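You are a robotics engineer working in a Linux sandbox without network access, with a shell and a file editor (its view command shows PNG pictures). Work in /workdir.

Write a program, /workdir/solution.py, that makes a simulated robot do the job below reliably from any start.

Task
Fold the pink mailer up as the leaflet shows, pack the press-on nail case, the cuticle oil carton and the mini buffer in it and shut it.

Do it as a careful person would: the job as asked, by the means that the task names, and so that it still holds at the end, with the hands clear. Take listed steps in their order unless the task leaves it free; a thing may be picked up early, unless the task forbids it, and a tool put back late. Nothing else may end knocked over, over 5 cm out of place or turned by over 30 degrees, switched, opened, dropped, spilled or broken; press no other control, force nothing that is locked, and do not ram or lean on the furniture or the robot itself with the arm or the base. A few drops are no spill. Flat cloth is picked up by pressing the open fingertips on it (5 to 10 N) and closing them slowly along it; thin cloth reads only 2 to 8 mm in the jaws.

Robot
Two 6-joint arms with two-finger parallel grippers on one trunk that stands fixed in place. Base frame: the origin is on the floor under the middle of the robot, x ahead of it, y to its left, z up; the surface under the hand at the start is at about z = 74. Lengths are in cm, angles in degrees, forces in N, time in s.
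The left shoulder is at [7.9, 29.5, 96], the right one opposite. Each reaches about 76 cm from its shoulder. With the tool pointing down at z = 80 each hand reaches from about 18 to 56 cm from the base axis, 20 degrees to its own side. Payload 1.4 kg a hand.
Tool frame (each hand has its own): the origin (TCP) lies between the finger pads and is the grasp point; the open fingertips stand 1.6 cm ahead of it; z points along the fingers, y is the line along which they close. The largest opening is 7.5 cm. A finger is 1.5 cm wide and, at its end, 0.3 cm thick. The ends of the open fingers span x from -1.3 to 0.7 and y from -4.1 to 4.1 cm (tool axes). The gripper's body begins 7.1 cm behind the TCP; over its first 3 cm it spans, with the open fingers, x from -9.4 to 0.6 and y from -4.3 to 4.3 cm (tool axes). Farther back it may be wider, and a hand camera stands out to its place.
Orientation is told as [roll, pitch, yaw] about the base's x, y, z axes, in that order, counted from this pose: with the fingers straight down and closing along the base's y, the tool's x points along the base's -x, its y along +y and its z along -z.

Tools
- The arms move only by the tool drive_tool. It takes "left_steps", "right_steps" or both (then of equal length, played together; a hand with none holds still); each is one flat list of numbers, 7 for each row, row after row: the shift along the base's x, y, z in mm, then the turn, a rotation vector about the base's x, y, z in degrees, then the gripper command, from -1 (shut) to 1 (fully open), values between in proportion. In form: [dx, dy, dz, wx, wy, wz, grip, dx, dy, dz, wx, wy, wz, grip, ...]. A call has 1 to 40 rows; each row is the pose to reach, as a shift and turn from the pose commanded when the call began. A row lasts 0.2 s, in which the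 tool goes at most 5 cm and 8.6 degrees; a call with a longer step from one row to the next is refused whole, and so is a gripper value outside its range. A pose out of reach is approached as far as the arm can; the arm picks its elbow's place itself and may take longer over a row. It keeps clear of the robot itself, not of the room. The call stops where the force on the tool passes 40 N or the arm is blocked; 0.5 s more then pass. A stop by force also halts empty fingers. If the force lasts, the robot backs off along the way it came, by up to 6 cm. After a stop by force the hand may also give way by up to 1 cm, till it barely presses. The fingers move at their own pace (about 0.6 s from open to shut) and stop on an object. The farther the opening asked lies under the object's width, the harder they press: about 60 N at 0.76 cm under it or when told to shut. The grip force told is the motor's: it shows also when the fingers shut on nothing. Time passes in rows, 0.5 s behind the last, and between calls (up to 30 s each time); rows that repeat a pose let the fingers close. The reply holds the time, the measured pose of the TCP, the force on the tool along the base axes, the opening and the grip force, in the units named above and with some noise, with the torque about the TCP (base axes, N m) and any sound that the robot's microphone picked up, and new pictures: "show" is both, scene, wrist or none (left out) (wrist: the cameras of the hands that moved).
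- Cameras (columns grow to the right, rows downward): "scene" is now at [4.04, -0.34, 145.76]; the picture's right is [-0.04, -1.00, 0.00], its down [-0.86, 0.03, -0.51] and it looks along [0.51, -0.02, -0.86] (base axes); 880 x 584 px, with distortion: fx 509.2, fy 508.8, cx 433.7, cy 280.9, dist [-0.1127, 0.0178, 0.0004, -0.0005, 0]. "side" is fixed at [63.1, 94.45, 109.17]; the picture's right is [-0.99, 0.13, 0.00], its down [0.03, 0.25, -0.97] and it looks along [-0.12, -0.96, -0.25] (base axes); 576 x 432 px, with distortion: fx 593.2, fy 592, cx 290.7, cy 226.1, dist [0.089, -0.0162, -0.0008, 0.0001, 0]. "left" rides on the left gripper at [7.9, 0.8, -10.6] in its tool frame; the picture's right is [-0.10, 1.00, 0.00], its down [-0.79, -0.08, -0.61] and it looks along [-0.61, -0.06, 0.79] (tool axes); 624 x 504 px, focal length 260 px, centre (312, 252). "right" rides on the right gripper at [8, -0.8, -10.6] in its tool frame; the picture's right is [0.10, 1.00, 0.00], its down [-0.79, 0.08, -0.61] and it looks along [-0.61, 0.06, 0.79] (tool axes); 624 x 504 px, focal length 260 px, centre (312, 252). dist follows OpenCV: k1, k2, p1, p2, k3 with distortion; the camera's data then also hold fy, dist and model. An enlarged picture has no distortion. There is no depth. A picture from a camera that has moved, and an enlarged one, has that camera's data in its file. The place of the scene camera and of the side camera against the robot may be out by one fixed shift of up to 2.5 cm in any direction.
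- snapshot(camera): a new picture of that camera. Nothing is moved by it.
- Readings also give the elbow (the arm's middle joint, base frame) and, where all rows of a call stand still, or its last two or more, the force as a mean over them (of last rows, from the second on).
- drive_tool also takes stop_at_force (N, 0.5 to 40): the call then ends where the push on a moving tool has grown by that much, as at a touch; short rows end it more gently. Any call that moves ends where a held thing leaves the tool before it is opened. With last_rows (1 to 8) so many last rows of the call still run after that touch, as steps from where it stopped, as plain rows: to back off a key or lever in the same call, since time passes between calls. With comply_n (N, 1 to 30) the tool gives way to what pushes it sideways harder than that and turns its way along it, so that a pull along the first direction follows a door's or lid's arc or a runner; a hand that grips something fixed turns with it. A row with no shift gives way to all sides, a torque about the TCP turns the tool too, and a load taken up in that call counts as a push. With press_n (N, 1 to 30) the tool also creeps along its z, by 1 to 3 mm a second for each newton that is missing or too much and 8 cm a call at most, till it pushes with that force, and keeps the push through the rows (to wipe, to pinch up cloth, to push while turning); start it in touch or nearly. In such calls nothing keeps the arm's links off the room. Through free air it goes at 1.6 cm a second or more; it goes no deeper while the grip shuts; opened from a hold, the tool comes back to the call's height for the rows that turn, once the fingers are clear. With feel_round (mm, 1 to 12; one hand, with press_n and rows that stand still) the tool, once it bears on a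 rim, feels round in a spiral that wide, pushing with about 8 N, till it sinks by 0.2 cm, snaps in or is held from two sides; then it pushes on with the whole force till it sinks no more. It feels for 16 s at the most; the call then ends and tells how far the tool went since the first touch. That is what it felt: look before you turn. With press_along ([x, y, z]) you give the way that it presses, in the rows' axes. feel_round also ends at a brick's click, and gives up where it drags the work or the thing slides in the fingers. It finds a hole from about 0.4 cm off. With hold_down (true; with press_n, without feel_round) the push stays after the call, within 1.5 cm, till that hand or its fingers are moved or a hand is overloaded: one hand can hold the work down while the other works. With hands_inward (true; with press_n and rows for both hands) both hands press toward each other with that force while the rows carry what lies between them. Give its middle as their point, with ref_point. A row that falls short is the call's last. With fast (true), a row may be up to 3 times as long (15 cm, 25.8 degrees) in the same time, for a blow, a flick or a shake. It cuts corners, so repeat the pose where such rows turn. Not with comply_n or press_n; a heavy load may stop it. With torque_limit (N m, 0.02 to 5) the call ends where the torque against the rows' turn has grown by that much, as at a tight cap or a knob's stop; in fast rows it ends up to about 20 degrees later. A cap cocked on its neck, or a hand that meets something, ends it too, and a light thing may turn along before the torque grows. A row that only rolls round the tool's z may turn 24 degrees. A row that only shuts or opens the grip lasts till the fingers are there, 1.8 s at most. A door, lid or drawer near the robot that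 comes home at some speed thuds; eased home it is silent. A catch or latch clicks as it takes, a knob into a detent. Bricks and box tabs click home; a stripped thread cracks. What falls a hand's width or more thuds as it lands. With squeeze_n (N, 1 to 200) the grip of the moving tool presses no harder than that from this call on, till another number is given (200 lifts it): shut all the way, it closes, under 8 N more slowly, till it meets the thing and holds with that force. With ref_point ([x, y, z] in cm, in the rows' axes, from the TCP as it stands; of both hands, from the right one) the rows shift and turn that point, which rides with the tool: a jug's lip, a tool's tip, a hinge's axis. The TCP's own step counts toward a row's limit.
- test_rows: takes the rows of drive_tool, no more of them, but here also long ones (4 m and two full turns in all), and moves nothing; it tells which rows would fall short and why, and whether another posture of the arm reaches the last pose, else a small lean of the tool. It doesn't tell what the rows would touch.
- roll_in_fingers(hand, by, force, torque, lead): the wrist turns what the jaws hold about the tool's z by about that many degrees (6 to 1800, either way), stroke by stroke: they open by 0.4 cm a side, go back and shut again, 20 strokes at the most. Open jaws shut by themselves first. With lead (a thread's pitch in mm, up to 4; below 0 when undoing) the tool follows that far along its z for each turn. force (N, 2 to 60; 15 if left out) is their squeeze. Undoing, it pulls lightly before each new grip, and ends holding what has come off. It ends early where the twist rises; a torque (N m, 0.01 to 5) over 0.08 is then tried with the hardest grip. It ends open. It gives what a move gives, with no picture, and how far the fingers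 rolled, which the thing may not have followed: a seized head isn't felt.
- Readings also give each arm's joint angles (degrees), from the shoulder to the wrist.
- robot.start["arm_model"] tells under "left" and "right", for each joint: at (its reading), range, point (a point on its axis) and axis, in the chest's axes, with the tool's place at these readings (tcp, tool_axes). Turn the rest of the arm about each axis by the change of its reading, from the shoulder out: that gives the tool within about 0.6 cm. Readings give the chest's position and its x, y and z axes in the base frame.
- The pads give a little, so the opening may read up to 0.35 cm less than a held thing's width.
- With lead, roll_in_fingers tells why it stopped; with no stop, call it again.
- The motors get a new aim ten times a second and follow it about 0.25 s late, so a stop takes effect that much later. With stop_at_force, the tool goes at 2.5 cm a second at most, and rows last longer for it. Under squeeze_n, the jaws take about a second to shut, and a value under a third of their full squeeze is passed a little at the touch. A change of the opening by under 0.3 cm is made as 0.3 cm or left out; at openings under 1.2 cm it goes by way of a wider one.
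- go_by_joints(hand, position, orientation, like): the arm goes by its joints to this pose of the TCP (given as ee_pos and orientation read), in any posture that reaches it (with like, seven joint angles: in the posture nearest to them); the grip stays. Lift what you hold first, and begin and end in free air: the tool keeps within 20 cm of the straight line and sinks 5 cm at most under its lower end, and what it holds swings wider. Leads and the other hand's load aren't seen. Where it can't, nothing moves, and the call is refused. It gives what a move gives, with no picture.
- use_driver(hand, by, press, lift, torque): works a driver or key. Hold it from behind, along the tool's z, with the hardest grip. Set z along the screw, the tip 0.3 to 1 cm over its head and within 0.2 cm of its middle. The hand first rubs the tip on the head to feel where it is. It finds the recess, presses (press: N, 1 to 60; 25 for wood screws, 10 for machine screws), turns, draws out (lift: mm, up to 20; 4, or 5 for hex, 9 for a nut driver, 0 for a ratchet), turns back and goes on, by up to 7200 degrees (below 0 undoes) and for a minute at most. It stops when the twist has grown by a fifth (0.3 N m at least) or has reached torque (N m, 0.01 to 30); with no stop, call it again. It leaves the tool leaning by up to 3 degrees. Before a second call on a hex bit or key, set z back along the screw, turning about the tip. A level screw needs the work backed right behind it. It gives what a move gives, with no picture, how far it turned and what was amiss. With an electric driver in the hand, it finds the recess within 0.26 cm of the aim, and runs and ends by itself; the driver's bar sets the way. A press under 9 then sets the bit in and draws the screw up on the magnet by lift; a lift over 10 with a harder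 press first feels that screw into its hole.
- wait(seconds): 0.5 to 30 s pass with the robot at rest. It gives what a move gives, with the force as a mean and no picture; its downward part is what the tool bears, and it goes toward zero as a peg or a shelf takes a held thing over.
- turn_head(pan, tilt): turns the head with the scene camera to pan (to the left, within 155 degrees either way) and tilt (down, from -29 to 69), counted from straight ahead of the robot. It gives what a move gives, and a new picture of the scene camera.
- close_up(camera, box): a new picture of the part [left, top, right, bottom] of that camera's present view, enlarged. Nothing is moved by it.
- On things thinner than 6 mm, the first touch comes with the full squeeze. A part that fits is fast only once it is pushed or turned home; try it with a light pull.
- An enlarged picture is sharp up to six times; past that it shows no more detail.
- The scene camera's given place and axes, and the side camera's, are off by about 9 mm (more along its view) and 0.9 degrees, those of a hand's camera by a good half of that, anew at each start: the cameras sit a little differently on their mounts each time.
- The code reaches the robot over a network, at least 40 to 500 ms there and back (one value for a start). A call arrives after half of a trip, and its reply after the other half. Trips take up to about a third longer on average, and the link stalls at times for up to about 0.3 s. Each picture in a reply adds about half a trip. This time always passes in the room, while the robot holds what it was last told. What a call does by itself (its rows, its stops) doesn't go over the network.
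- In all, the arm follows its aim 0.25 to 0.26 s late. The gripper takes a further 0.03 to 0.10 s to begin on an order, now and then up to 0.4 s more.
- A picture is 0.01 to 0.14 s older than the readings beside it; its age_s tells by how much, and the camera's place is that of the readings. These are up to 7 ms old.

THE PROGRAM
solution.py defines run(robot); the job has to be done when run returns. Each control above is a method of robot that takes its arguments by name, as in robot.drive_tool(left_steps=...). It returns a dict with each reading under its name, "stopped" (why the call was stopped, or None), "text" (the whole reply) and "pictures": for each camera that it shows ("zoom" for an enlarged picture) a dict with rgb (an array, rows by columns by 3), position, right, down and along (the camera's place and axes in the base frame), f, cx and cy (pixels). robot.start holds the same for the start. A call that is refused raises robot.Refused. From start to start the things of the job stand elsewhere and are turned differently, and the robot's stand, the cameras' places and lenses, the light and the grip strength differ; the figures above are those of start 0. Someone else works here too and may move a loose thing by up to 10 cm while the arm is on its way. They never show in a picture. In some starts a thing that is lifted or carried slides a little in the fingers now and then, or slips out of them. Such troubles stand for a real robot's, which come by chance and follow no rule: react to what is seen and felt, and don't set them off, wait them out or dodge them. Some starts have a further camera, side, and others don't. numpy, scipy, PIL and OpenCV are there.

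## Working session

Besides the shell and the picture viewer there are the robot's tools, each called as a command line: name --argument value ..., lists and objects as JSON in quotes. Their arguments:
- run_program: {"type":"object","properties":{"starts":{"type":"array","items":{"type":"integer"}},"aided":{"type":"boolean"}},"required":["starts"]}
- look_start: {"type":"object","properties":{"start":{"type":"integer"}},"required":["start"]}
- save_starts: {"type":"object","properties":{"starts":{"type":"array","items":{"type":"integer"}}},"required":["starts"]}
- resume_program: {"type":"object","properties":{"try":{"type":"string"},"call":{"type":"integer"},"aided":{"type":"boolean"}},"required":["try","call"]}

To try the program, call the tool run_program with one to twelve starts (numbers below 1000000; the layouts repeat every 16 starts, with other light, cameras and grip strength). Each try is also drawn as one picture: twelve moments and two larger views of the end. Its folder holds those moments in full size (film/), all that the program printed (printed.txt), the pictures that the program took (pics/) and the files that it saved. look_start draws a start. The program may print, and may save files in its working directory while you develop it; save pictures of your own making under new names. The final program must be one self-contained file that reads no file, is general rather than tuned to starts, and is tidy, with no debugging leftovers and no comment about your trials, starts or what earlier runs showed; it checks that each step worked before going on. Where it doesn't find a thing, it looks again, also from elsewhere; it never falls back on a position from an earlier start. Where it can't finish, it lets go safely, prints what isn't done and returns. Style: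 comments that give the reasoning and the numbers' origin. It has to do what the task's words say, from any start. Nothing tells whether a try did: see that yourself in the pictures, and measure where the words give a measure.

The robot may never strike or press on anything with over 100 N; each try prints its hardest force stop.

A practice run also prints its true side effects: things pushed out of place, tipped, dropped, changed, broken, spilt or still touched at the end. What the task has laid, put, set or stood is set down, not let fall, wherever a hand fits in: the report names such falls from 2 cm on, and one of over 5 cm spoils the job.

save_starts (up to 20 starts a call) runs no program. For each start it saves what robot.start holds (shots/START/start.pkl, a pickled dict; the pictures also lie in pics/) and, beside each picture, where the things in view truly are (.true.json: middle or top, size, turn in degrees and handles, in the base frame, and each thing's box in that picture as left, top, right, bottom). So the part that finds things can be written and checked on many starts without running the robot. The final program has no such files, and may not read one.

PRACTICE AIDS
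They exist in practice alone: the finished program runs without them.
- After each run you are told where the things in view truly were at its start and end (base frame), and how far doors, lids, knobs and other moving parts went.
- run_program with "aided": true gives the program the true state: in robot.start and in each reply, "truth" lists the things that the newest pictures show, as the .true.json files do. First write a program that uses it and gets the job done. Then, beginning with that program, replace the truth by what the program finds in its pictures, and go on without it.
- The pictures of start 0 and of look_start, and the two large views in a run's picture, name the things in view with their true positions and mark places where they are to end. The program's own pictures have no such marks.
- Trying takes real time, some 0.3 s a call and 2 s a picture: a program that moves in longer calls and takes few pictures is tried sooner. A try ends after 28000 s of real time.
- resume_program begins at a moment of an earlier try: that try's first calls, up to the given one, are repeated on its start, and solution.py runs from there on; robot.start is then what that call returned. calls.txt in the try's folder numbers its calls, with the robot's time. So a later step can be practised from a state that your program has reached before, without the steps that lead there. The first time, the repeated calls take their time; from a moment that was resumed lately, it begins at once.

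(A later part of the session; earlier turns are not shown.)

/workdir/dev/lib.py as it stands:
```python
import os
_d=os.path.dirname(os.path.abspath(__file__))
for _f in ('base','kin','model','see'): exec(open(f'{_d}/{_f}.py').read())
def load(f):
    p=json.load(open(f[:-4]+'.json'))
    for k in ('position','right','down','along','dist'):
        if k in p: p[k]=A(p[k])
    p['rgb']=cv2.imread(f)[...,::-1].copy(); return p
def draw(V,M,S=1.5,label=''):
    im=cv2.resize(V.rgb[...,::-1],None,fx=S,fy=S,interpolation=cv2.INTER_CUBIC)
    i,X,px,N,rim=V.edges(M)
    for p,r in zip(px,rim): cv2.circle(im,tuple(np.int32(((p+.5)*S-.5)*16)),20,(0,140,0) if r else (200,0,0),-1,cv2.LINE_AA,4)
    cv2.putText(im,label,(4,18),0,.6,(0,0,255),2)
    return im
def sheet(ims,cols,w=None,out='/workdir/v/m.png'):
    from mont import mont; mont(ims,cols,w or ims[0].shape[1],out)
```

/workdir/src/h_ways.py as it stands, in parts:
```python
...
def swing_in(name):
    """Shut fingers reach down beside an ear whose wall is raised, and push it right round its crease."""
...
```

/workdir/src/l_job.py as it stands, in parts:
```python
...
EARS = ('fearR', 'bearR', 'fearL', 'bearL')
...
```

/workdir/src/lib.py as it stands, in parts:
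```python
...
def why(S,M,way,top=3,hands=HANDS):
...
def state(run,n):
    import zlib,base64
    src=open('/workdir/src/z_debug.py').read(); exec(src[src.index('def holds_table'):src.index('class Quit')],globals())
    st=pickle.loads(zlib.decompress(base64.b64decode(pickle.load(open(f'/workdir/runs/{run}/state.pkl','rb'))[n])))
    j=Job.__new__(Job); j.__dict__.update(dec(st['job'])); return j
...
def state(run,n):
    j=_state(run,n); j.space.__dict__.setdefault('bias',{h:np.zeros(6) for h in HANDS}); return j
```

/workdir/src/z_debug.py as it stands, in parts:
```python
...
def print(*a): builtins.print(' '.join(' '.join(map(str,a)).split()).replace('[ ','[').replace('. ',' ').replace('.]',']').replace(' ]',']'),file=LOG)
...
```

```bash
cd /workdir/src; cat lg tt; for a in "2 348 436" "6 376 475" "3 417 510" "1 485 570" "0 417 470" "5 384 545"; do set -- $a; echo "--- $1"; ./lg 124_start$1 $2 $3; done
```

```text
#!/bin/bash
# lg RUN [from [to]] : log without routine looks
awk -v a=${2:-0} -v b=${3:-99999} '{n=($1=="=="||$1==">>")?$2:$1; if(n+0>0)m=n+0} m>=a&&m<=b' /workdir/runs/$1/log.txt | grep -vE "^[0-9]+ (feel|look . by[01]\.. [^~{]*$)" | sed -E 's/ hand out of reach.*row [0-9]+://; s/ by([0-9.]+) \[[^]]*\]\[[^]]*\]/ \1/; s/ d\[[^]]*\]-?[0-2]( |$)/ /; s/(PLAN [a-z_]+ [-0-9.]+ .) .*(\| .).*/\1\2/; s/\(([0-9]+)s, t=[0-9]+\)/\1s/' | sed -E 's/ (top|inner)[RL]~90.[0-9]+//g' | cut -c1-${W:-150}
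#!/bin/bash
W=${W:-150} ./tr $1 $2 $3 | sed -E 's/\] \[[^]]*\] push/] p/; s/tip//; s/ p\[-?0 -?0 -?0\]//' | grep -v '^$'
--- 2
348 measure l 0.9 back~56/48 bearL~94/94 {back=48 bearL=94}
== 348 roll the side walls in 1446s
348 PLAN roll_over 1.7 l| r
353 look r 0.3 front~85/77 bearR~87/88 {front=77}
355 grip bearR 0.2
359 measure l 1.1 fearL~90/87 bearL~96/94 {back=85 bearR=90}
363-376 follow outerL 84/91 topL 38/34 innerL 38/10 [-3.1 -0.5 5.6] {bearR=98 fearL=93 bearL=99 outerL=91 topL=34 innerL=10 x=37.5 y=-13.4 yaw=-76}
379 measure l 2.4 back~91/85 bearR~91/98 bearL~96/102 outerL~90/91 topL~22/34 innerL~22/10 d[0.9 1.4]-7 {bearL=102}
379-384 follow outerL 90/89 topL 75/52 innerL 75/99 [0.9 1.2 8.5] {fearL=89 bearL=92 outerL=89 topL=52 innerL=99}
399 stock front~78/77 back~68/65 bearL~96/90 outerL~53/54 topL~55/36 innerL~55/73 {back=65 bearR=88 outerL=54 topL=36 innerL=73}
== 399 roll the side walls in 1674s
399 PLAN roll_over 1.3 l| r
401 look r 0.1 bearR~88/88 topL~55/36 innerL~55/73 
404 grip bearR 0.2
408 measure l 0.7 fearL~89/87 bearL~94/90 topL~54/36 innerL~54/71 {back=89 bearR=92}
410-417 follow outerL 84/79 [-12.2 -3.3 14.6] {front=81 back=81 fearL=132 bearL=140 outerL=79 topL=33 innerL=76 x=38.8}
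420 measure l 0.7 fearL~89/153 outerL~88/87 topL~52/32 innerL~52/76 {front=91 back=89 fearL=153 bearL=94 outerL=87 TILT 2}
420-423 follow outerL 88/91 topL 54/8 innerL 54/100 [2.3 0.8 14.3] {bearR=90 bearL=111 outerL=91 topL=8 innerL=100 TILT 2}
436 stock front~78/77 back~68/65 fearR~85/92 outerL~50/52 topL~42/11 innerL~43/71 {front=77 back=65 fearL=87 bearL=94 outerL=52 topL=11 innerL=71 x=37
== 436 roll the side walls in 1863s
436 PLAN roll_over 1.3 l| r
--- 6
376 measure l 0.8 fearR~83/92 bearL~98/94 {bearL=94}
== 376 roll the side walls in 2042s
382 look r 0.3 front~81/80 fearR~84/92 {front=80}
386 grip front 0.21
392 stock {back=51 x=39.0 y=-15.9 yaw=-100}
392 PLAN roll_over 1.8 l| r
394 look r 0.1 bearR~91/90 
396 grip bearR 0.21
400 measure l 0.3 fearL~97/94 bearL~96/94 {back=87 yaw=-103}
405-416 follow outerL 84/90 topL 38/39 innerL 38/12 [5 8.1 4.7] {bearR=101 outerL=90 topL=39 innerL=12 x=37.7 yaw=-95}
419 measure l 0.7 fearR~84/92 outerL~89/91 topL~32/40 innerL~31/12 
419-424 follow outerL 90/89 topL 75/62 innerL 75/93 [2 -0.2 5.2] {fearL=89 bearL=91 topL=62 innerL=93}
439 stock front~80/80 back~67/61 fearL~96/88 bearL~97/90 outerL~50/54 topL~60/39 innerL~57/70 {back=61 bearR=90 outerL=54 topL=39 innerL=70 x=38.6 yaw
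== 439 roll the side walls in 2308s
439 PLAN roll_over 1.7 l| r
441 look r 0.2 bearR~92/90 fearL~96/88 bearL~96/90 topL~60/39 innerL~56/70 
444 grip bearR 0.21
448 measure l 0.6 fearL~91/88 bearL~96/90 topL~58/39 innerL~56/69 {back=87 outerL=52 yaw=-102 TILT 1}
449-455 follow outerL 84/76 [-8.3 -7.5 6] {fearL=145 outerL=76 topL=41 innerL=73}
458 measure l 0.8 fearL~99/145 bearL~96/90 outerL~76/76 topL~57/41 innerL~56/73 {front=92}
458-461 follow outerL 84/75 topL 57/39 innerL 57/75 [-1.6 -2.3 16.3] {fearL=141}
475 stock front~80/80 back~67/62 fearL~97/90 bearL~96/90 outerL~51/52 topL~55/36 innerL~54/69 {front=80 back=62 fearL=90 outerL=52 topL=36 innerL=69 x
== 475 roll the side walls in 2473s
475 PLAN roll_over 1.8 l| r
--- 3
417 measure l 0.6 back~54/47 fearR~114/102 bearL~92/89 {bearL=89}
== 417 roll the side walls in 1858s
417 PLAN roll_over 1.5 l| r
423 look r 0.5 front~86/79 fearR~113/102 bearR~90/89 {front=79 back=49}
427 grip bearR 0.19
431 measure l 0.7 back~90/84 fearL~91/90 bearL~95/89 {back=84 bearR=92 x=38.5}
438-450 follow outerL 84/92 topL 38/24 innerL 38/6 [-1.9 0.5 4.5] {back=76 bearR=99 fearL=98 bearL=97 outerL=92 topL=24 innerL=6 x=40.2 y=-13.3 yaw=-7
453 measure l 1.0 bearL~95/105 outerL~90/91 innerL~22/7 {back=86 fearL=94 bearL=105 topL=28}
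453-457 follow outerL 88/92 topL 50/73 innerL 50/20 [-9.5 -4.3 17.8] {fearL=104 bearL=129 topL=73 innerL=20}
471 stock front~79/78 back~66/61 outerL~53/52 topL~27/42 innerL~26/10 {back=61 bearR=89 fearL=90 bearL=89 outerL=52 topL=42 innerL=10 x=40.9}
== 471 roll the side walls in 2076s
471 PLAN roll_over 1.8 l| r
473 look r 0.4 bearR~91/89 topL~27/42 innerL~26/10 
477 grip bearR 0.19
481 measure l 0.2 fearL~92/90 bearL~94/89 topL~28/42 innerL~29/10 {back=86 bearR=96}
483-487 follow outerL 84/78 topL 38/70 innerL 38/17 [1.3 2 3.5] {back=77 bearR=98 outerL=78 topL=70 innerL=17 x=42.3}
490 measure l 0.3 outerL~81/81 topL~33/70 innerL~33/17 {back=87 bearR=95 outerL=81 x=41.3}
490-495 follow outerL 90/89 topL 75/62 innerL 75/100 [1.8 0.7 5.4] {outerL=89 topL=62 innerL=100}
510 stock front~79/80 back~68/80 outerL~52/75 topL~55/43 innerL~55/70 {back=80 lid=-59 bearR=89 fearL=86 bearL=86 outerL=75 topL=43 innerL=70}
== 510 roll the side walls in 2245s
510 PLAN roll_over 1.8 l| r
--- 1
485 measure l 0.5 bearL~93/92 {bearL=92}
== 485 roll the side walls in 2499s
485 PLAN roll_over 1.6 l| r
490 look r 0.6 front~94/87 bearR~91/91 {front=87 back=48}
494 grip bearR 0.2
498 measure l 0.4 fearL~96/88 bearL~95/92 {back=90 bearR=93}
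504-517 follow outerL 84/90 topL 38/40 innerL 38/12 [1.2 0.4 3.8] {fearR=96 bearR=96 fearL=90 outerL=90 topL=40 innerL=12}
520 measure l 1.1 fearR~78/92 outerL~87/90 topL~29/42 innerL~29/12 {fearR=92}
520-525 follow outerL 90/89 topL 75/98 innerL 75/63 [0.8 -0.3 4.5] {bearL=90 topL=98 innerL=63}
538 stock front~90/87 back~90/89 outerL~90/90 {bearR=91 topL=70 innerL=107}
== 538 roll the side walls in 2705s
538 PLAN press_top 2.5 l [-9.5 0] z[-0 0.3 -1] x[0 1 0.3]
541 look l 0.7 
552 stock front~90/87 back~90/89 outerL~90/90 
== 552 roll the side walls in 2742s
552 PLAN press_top 2.5 l [-9.5 0] z[0 0.3 -1] x[0 1 0.3]
555 look l 0.8 
566 stock front~90/87 back~90/83 outerL~90/90 {back=83}
== 566 roll the side walls in 2778s
568 look r 0.9 front~90/87 back~90/83 lid~-67/-61 
--- 0
417 measure l 0.5 bearL~94/94 {bearL=94}
== 417 roll the side walls in 2384s
417 PLAN roll_over 1.3 l| r
422 look r 0.3 front~86/77 bearR~93/92 {front=77 back=48}
426 grip bearR 0.2
430 measure l 0.3 fearL~98/91 bearL~98/94 {back=90}
436-447 follow outerL 84/90 topL 38/52 innerL 38/13 [-1 -1 4.1] {bearR=96 fearL=95 outerL=90 topL=52 innerL=13}
450 measure l 0.6 fearR~85/92 outerL~86/90 topL~37/52 innerL~37/13 
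450-456 follow outerL 90/89 topL 75/51 innerL 75/102 [0.8 0.5 6.9] {fearL=89 innerL=102}
>> 457 stopped in row 2 (left hand): the held thing left the tool; the commanded pose is now the measured one
Trying to roll the side walls in: the left hand stopped: stopped in row 2 (left hand): the held thing left the tool; the commanded pose is now the mea
While getting clear: the mailer does not look as it should.
While getting clear: the mailer does not look as it should.
While getting clear: the mailer does not look as it should.
--- 5
384 measure l 0.4 bearL~94/93 {back=49 bearL=93}
== 384 roll the side walls in 2234s
389 look r 0.6 front~91/89 
393 grip front 0.24
399 stock {x=39.7 yaw=-79}
399 PLAN roll_over 1.5 l| r
401 look r 0.2 bearR~89/88 
403 grip bearR 0.2
407 measure l 0.3 fearL~93/92 bearL~97/93 {back=91 bearR=92}
411-424 follow outerL 84/90 topL 38/57 innerL 38/12 [-2.3 1.3 5.5] {fearR=95 bearR=95 outerL=90 topL=57 innerL=12}
427 measure l 0.3 outerL~83/90 topL~44/58 innerL~43/12 {fearR=92}
427-433 follow outerL 90/90 topL 75/99 innerL 75/58 [0.1 -0.2 3.7] {topL=99 innerL=58}
446 stock front~90/89 back~90/83 outerL~90/90 {back=83 bearR=88 fearL=90 bearL=90 topL=80 innerL=99}
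== 446 roll the side walls in 2502s
446 PLAN press_top 2.5 l [-9.5 0] z[0 0 -1] x[-0.5 0.9 0]
448 look l 0.8 back~90/83 
>> 454 heard: click, click
458 stock front~90/89 back~90/87 outerL~90/90 {back=87}
== 458 roll the side walls in 2536s
460 look r 0.2 front~90/89 
464 grip front 0.2
470 stock fearR~83/91 {x=40.4 y=-6.2 yaw=-101}
470 PLAN roll_over 1.0 r| l
472 look l 0.3 outerL~90/90 
476 grip outerL 0.87
480 measure r 0.8 fearR~85/91 bearR~89/88 
486-497 follow outerR 84/90 topR 38/42 innerR 38/11 [2.1 0.4 6.3] {outerR=90 topR=42 innerR=11}
499 measure r 1.0 outerR~86/90 topR~35/42 innerR~35/11 
499-504 follow outerR 90/90 topR 75/99 innerR 75/36 [-1.1 0.7 4.9] {topR=99 innerR=36}
519 stock front~90/91 back~90/87 outerR~90/90 {topR=70 innerR=109}
== 519 roll the side walls in 2774s
519 PLAN press_top 2.4 r [9.5 0] z[-0 0.3 -1] x[-0 -1 -0.3]
521 look r 0.4 
531 stock front~90/91 back~90/87 outerR~90/90 
== 531 roll the side walls in 2805s
531 PLAN press_top 2.4 r [9.5 0] z[-0 0.3 -1] x[-0 -1 -0.3]
533 look r 0.3 
543 stock front~90/91 back~90/87 outerR~90/90 
== 543 pack the press-on nail case 2834s
545 stock 
```

```bash
cd /workdir/src; for a in "124_start2 379 394" "124_start6 419 433" "124_start1 520 533" "124_start1 541 548" "124_start5 427 441" "124_start5 448 456" "124_start5 499 512" "124_start0 450 460"; do set -- $a; echo "--- $1"; W=120 ./tt $1 $2 $3; done; grep -n "heard" ../runs/119_start*/log.txt | head
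```

```text
--- 124_start2
380 l [-10.7 -0.9 7.1] lag[1.2 -1 -0.3] p[-0 0 -4] F[-12 -3 5] o7.48
381 l [-9.1 -1 6.3] lag[0.1 -0.9 -0.8] p[1 -1 -4] F[-9 -3 5] o6.66
382 l [-8.1 -1.2 4.1] lag[-0.6 -0.7 0.1] p[-0 -1 -6] F[-0 2 5] o5.37
383 l [-8.5 -1.5 2.8] lag[-0.3 -0.4 0.3] p[-1 -1 -7] F[1 1 8] o3.4
385 l [-8.7 -1.3 2.3] lag[-0.7 -0.6 -0.7] F[6 1 8] o2.75
386 l [-8.7 -1.4 2.3] lag[-1.4 -1.1 -1.3] F[6 3 7] o2.69
387 l [-8.9 -1.6 1.9] lag[-1.8 -1.3 -1.4] F[3 1 6] o2.65
388 l [-9.6 -1.8 1.7] lag[-1.1 -1.1 -1.3] F[1 1 6] o0.85
389 l [-9.4 -1.5 1.9] lag[-0.2 -0.3 -0.1] F[-1 -2 -4] o0.85
390 l [-9.5 -1.5 1.7] lag[-0 -0.3 0] p[0 0 -14] F[1 0 9] o0.85
391 l [-9.4 -1.5 1.8] lag[-0.1 -0.1 -0.1] F[0 -0 0] o0.85
392 l [-9.1 -1.2 1.9] lag[-0.5 -0.3 -0.2] F[1 0 -1] o2.75
393 l [-9.7 -3.2 8] lag[0 -0.2 0.4] F[-1 0 -3] o2.75
394 r [9.7 1.8 1.9] lag[-0.2 0.3 0.3] F[1 -2 1] o3.03
--- 124_start6
420 l [-11.2 0.1 7.1] lag[1 0 -0.4] p[-0 0 -4] F[-4 -0 7] o7.26
421 l [-10.8 0 6.7] lag[1 0.1 -1.2] p[1 1 -4] F[-7 -3 10] o6.64
422 l [-9 0.5 5.4] lag[-0.6 -0.4 -0.3] p[2 2 -8] F[-4 -4 8] o6.34
423 l [-9.2 0.4 2] lag[-0.3 -0.3 1.7] p[-1 3 -10] F[2 -0 5] o4.46
425 l [-9.3 0.6 1.2] lag[-0.8 -0.5 0.4] F[6 5 2] o2.59
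426 l [-9.5 -0.2 1.5] lag[-1.4 -0.1 0.5] F[10 6 -4] o2.58
427 l [-10 -0.1 1.9] lag[-1.5 0.1 0.2] F[0 -2 -2] o2.58
428 l [-10.6 0.6 2.1] lag[-0.9 -0.5 0.1] F[-2 -5 -1] o0.85
429 l [-10.3 0.6 2] lag[-0.3 0 0.1] F[-7 -7 -0] o0.9
430 l [-10.4 0.4 1.5] lag[-0.3 0.2 0.5] p[0 0 -14] F[-2 -2 14] o0.9
431 l [-10.3 0.6 1.8] lag[-0.1 -0.2 -0.3] F[-8 -6 2] o0.9
432 l [-9.8 0.8 2] lag[-0.5 -0.4 -0.5] F[-8 -6 1] o2.78
433 l [-10.7 -1.2 8.1] lag[0.1 -0.3 0.2] F[-2 0 -2] o2.78
--- 124_start1
521 l [-10.4 -1.6 7.1] lag[0.1 0.1 -0.3] p[-0 0 -4] F[6 2 3] o7.29
522 l [-10 -1.5 6.4] lag[0.1 -0 -1.2] p[0 0 -3] F[-10 -3 5] o6.4
523 l [-8.9 -1.1 4.6] lag[-0.8 -0.4 0.1] p[1 1 -6] F[-7 -1 3] o6.01
524 l [-9.8 -0.9 2.8] lag[0.1 -0.6 0.4] p[-2 1 -6] F[1 -0 4] o3.67
526 l [-9.1 -0.5 2.6] lag[-1.2 -0.9 -1] F[12 1 -0] o2.61
527 l [-9.7 -0.5 2.8] lag[-0.6 -0.9 -1.1] F[13 3 1] o1.09
528 l [-9.8 -0.4 2.8] lag[0.1 -0.1 -0] F[14 2 -1] o1.25
529 l [-10 -0.5 2.6] lag[0.3 0 0.2] p[0 0 -14] F[11 1 12] o1.25
530 l [-9.7 -0.3 2.8] lag[-0.2 -0.2 -0.2] F[13 2 0] o1.33
531 l [-9.9 -0 2.8] lag[-0.1 -0.5 -0.2] F[10 2 -2] o2.85
532 l [-10.8 -2.2 9.4] lag[0.3 -0.4 -0.2] F[-2 0 -3] o2.85
533 r [8.6 2.1 1.8] lag[0.1 0.5 0.3] F[3 5 -4] o3.0
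--- 124_start1
542 l [-9.9 0.5 8.2] lag[0.4 -0.5 -0.5] F[-11 -1 -1] o0.0
543 l [-9.6 -0.1 7.5] lag[0.5 -0.4 -0.2] F[5 2 2] o0.0
544 l [-9.4 0.1 7.5] lag[0.4 -0.4 0.1] F[12 1 -1] o0.0
545 l [-9.4 0.1 7.5] lag[0.4 -0.4 0.1] F[13 1 -1] o0.0
546 l [-10.1 -0.4 6.2] lag[1 -0.1 0.4] p[0 0 -6] F[-12 -1 4] o0.0
547 l [-10.2 -0.5 6] lag[1.1 0 0.6] p[0 0 -14] F[-3 0 14] o0.0
548 l [-9.8 0.2 9.5] lag[0.3 -0.2 0.2] F[1 -1 -3] o0.0
--- 124_start5
428 l [-10.3 -1.6 6.4] lag[0.3 -0.1 0.4] p[-0 0 -4] F[-1 1 4] o7.28
429 l [-8.5 -1.4 5.6] lag[-0.8 -0.3 -1.4] p[1 -1 2] F[-8 -4 4] o5.27
430 l [-8.4 -1.4 4.7] lag[-0.9 -0.3 -0.7] p[-0 -0 -1] F[-2 -0 5] o4.78
431 l [-8.7 -1.4 3.4] lag[-0.6 -0.2 -0.2] p[-1 -0 -2] F[1 2 4] o3.33
432 l [-9.1 -1.6 2.8] lag[-0.3 -0.1 0.3] p[-1 -0 -2] F[0 -0 4] o3.37
434 l [-8.9 -1.3 2.5] lag[-1.1 -0.3 -0.9] F[7 2 6] o2.65
435 l [-9.7 -1.3 2.4] lag[-0.3 -0.4 -0.8] F[3 0 6] o0.88
436 l [-9.6 -1.2 2.6] lag[-0.1 -0 -0.1] F[0 0 -3] o0.94
437 l [-9.8 -1.3 2.3] lag[0.1 0 0.1] p[0 0 -14] F[-0 -1 9] o0.94
438 l [-9.7 -1.2 2.5] lag[-0.1 -0.1 -0.2] F[2 0 -1] o0.94
439 l [-9.8 -1.2 2.5] lag[-0 -0.1 -0.2] F[2 1 -1] o2.82
440 l [-9.8 -3 8.9] lag[-0.1 -0.2 0.2] F[-1 0 -3] o2.82
441 r [9.4 1.8 2.7] lag[-0.1 -0.2 -0.1] F[1 3 -3] o3.01
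--- 124_start5
449 l [-9.4 -0 7.8] lag[-0 0 -0.2] F[1 -0 2] o0.0
450 l [-9.2 -0 7.5] lag[-0.3 0 -0.1] F[1 -0 2] o0.0
451 l [-9.9 -0 7.5] lag[0.1 0.1 -0.1] F[-6 -3 1] o0.0
452 l [-10.3 -0.1 7.4] lag[0.5 0.2 0.1] F[-9 -5 0] o0.0
453 l [-9.9 -0.1 6.3] lag[0.1 0.1 0.1] p[0 0 -6] F[5 3 6] o0.0
454 l [-9.9 -0.2 6.2] lag[0.2 0.2 0.2] p[0 0 -14] F[3 1 14] o0.0
455 l [-9.4 -0.1 9] lag[-0 0.1 0.6] F[-1 -1 -3] o0.0
456 l [-59.4 11.7 37.4] lag[0.2 0 0] F[-0 3 3] o7.5
--- 124_start5
500 r [10.3 -2.4 6.1] lag[-0.5 0.4 0.6] p[0 -0 -4] F[-1 -0 5] o7.29
501 r [7.4 -1 5.3] lag[1.6 -0.9 -1.3] p[-3 -1 5] F[4 -2 4] o5.0
502 r [7.8 -1 5] lag[1.3 -0.9 -1.1] p[-0 -2 4] F[1 -1 6] o4.61
503 r [8.4 -1.2 4.2] lag[0.7 -0.7 -0.7] p[2 -3 3] F[-1 1 5] o3.93
505 r [8.9 -1.6 2.1] lag[0.9 -0.4 -0.5] F[-1 -2 7] o2.5
506 r [9 -1.5 2.1] lag[1.6 -0.7 -0.9] F[-4 -1 7] o2.5
507 r [9 -1.5 2.1] lag[2.3 -1.1 -1.3] F[-5 -2 12] o2.52
508 r [9.7 -1.5 2] lag[1.6 -1.1 -1.2] F[-3 -3 10] o0.87
509 r [9.4 -1.5 2.1] lag[0.4 0.1 -0] F[1 -2 -4] o0.92
510 r [9.5 -1.6 2] lag[0.2 0.2 0] p[0 0 -14] F[2 -1 9] o0.92
511 r [9.3 -1.6 2] lag[0.2 -0.1 -0] F[1 -1 -3] o0.92
512 r [9.2 -1.5 2.1] lag[0.3 -0.1 -0.1] F[1 -2 -2] o2.81
--- 124_start0
451 l [-10.5 -2.8 7.2] lag[1 0 -0.4] p[-0 -0 -4] F[-2 0 9] o7.48
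452 l [-9.2 -2.5 5.1] lag[0.2 -0.2 0.4] p[1 1 -4] F[-2 -2 5] o6.58
453 l [-8.2 -2.2 4] lag[-0.6 -0.5 -0.5] p[0 0 -2] F[-1 -2 6] o3.9
454 l [-8.6 -2.2 3.6] lag[-0.2 -0.5 -0.5] p[-0 0 -4] F[-1 -0 8] o3.24
455 l [-8.5 -2.2 3.2] lag[-0.3 -0.5 -0] p[-0 0 -5] F[1 1 7] o3.23
457 l [-8.9 -2 2.9] lag[0 0 0] F[1 -1 3] o2.67
458 l [-8.9 -2 2.9] lag[-0 0 -0] F[-1 -0 2] o2.66
459 l [-8.9 -2 2.9] lag[-0 0 -0] F[0 0 1] o2.66
460 l [-8.8 -2.1 2.9] lag[-0.1 0 -0] F[1 1 1] o2.66
../runs/119_start13/log.txt:140:>> 560 heard: click, click
../runs/119_start13/log.txt:168:>> 670 heard: click, click
../runs/119_start13/log.txt:229:>> 854 heard: thud
```

```bash
cd /workdir/src; cat > t.py <<'EOF'
from lib import *
for r,n in (('124_start4',361),('124_start7',441),('124_start9',342)):
    j=state(r,n); M=j.mailer; print(r,M.pose,{k:round(v) for k,v in M.angle.items() if v})
    name=[e for e in EARS if M.angle[e]<74][0]
    why(j.space,M,swing_in(name),top=2)
EOF
python3 t.py; for a in "4 315 361" "7 387 441" "9 295 342"; do set -- $a; echo "--- $1"; ./lg 124_start$1 $2 $3; done
```

```text
124_start4 [ 38.61 -24.77 -79.29] {'front': 83, 'back': 48, 'lid': -61, 'fearR': 90, 'bearR': 88, 'wingR': 91, 'fearL': 90, 'wingL': 89}
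   l 424 z [ 0.7 -0.  -0.7] x [-0. -1. -0.] [-13.5   8.8  45. ] table -0.1@1[0 0 1.] lid 0.9@11[-4 -1 -2.] bearL 1.4@11[-5 -1 -4.]
   l 280 z [ 0.5 -0.  -0.9] x [-0. -1. -0.] [-13.5   8.8  45. ] table -0.1@1[0 0 1.] lid 0.8@11[-4 -1 -2.] wingL 1.0@11[-4 -1 -2.]
   r 111 z [ 0.2 -0.2 -1. ] x [0.9 0.5 0.1] [-13.5   8.8   0. ] table -0.1@1[-0 -0  1.] J4 -0.0@0 wingL 0.0@2[  8   0 -12.]
   r 273 z [ 0.5 -0.  -0.9] x [0.8 0.5 0.4] [-13.5   8.8   0. ] table -0.2@1[-0 -0  1.] thing1 0.2@1[-9 -1 -5.] J4 0.6@0
124_start7 [ 33.72 -18.35 -81.18] {'front': 85, 'back': 47, 'lid': -58, 'fearR': 84, 'bearR': 88, 'wingR': 89, 'fearL': 88, 'wingL': 102}
   l 267 z [ 0.3 -0.3 -0.9] x [ 0.8 -0.4  0.5] [-13.5   8.8   0. ] table -0.1@1[-0 -0  1.] thing1 -0.1@1[-9 -1 -5.] lid 0.3@11[-4 -1 -2.]
   l 123 z [ 0.2 -0.2 -1. ] x [ 0.8 -0.5  0.2] [-13.5   8.8   0. ] table -0.2@1[-0 -0  1.] J6 0.7@9 wingL 1.6@11[-4 -1 -2.]
   r 93 z [-0.  -0.2 -1. ] x [ 0.9  0.5 -0.1] [-13.5   8.8   0. ] table -0.5@1[ 0 -0  1.] wingL -0.5@2[  8   0 -12.] J4 -0.2@0
   r 84 z [-0.2 -0.2 -1. ] x [ 0.5 -0.9  0.1] [-13.5   8.8   0. ] table -0.6@1[-0 -0  1.] wingL -0.1@11[-9 -1 -5.] reach 0.5@0
124_start9 [ 40.01 -12.52 -60.1 ] {'front': 92, 'back': 48, 'lid': -62, 'fearR': 91, 'bearR': 91, 'wingR': 91, 'fearL': 98, 'bearL': -8, 'wingL': 92}
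   l 262 z [ 0.3 -0.3 -0.9] x [-0.1 -0.9  0.3] [-13.5   8.8  45. ] table -0.3@1[-0  0  1.] wingL -0.3@11[-4 -1 -2.] thing1 0.3@1[-4  1 -2.]
   l 120 z [ 0.2 -0.2 -1. ] x [ 0.5 -0.8  0.2] [-13.5   8.8   0. ] table -0.5@1[-0  0  1.] wingL -0.4@11[-6 -1 -5.] thing1 0.5@1[-3  0 -1.]
   r 156 z [ 0.2  0.2 -1. ] x [ 0.5 -0.9 -0.1] [-13.5   8.8   0. ] table -1.3@1[0 0 1.] thing1 0.5@1[-3  0 -1.] bearL 1.2@1[-0  1 -5.]
   r 157 z [ 0.2  0.2 -1. ] x [ 0.5 -0.9 -0.1] [-13.5   8.8  45. ] table -1.3@1[0 0 1.] thing1 0.5@1[-3  0 -1.] bearL 1.2@1[-0  1 -5.]
--- 4
315 measure r 0.4 back~53/46 bearR~86/87 wingR~99/91 {bearR=87}
== 315 turn the ears in 1545s
315 PLAN swing_in 1.5 l| r
321 look r 0.5 front~83/83 wingR~99/91 {front=83}
325 grip front 0.22
329 look l 0.8 front~94/92 wingR~97/91 fearL~-9/-11 {front=92}
330-340 follow fearL 170/166 [-9.9 -1 3.1] {fearL=166}
344 measure l 0.8 fearL~89/88 {fearL=88}
== 344 turn the ears in 1717s
Trying to turn the ears in: the hands have no room.
361 stock back~48/47 bearL~0/-2 {front=84}
== 361 turn the ears in 1923s
Trying to turn the ears in: the hands have no room.
--- 7
387 measure r 0.5 bearR~88/89 {bearR=89}
== 387 turn the ears in 1715s
393 look r 0.2 front~84/85 
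397 grip front 0.2
403 stock {x=33.8 y=-18.5 yaw=-82}
403 PLAN swing_in 0.6 l| r
405 look r 0.3 front~85/85 
409 grip front 0.22
412 look l 0.8 front~95/92 fearL~-9/-10 {front=92}
413-421 follow fearL 91/84 [-13.3 -3.8 5.3] {fearL=84}
425 measure l 0.5 fearL~89/84 
== 425 turn the ears in 2136s
Trying to turn the ears in: the hands have no room.
441 stock back~47/47 fearL~88/48 bearL~0/-1 {front=85 fearL=48}
== 441 turn the ears in 2295s
Trying to turn the ears in: the hands have no room.
--- 9
295 measure r 0.3 back~51/44 bearR~91/90 {bearR=90 TILT 1}
== 295 turn the ears in 1392s
295 PLAN swing_in 1.3 l| r
301 look r 0.3 front~91/91 fearR~111/91 {front=91 fearR=91}
303 grip front 0.24
306 look l 0.5 front~92/92 fearR~111/91 fearL~-38/-37 
307-321 follow fearL 170/172 [0.8 5.9 0.6] {fearL=172}
325 measure l 0.3 fearR~111/91 fearL~96/95 {fearL=95}
== 325 turn the ears in 1565s
330 look r 0.2 front~92/91 fearR~111/91 
334 grip front 0.2
340 stock {back=47 x=39.8 y=-12.6 yaw=-60}
Trying to turn the ears in: the hands have no room.
342 stock back~48/47 bearL~-8/-1 
== 342 turn the ears in 1853s
Trying to turn the ears in: the hands have no room.
```

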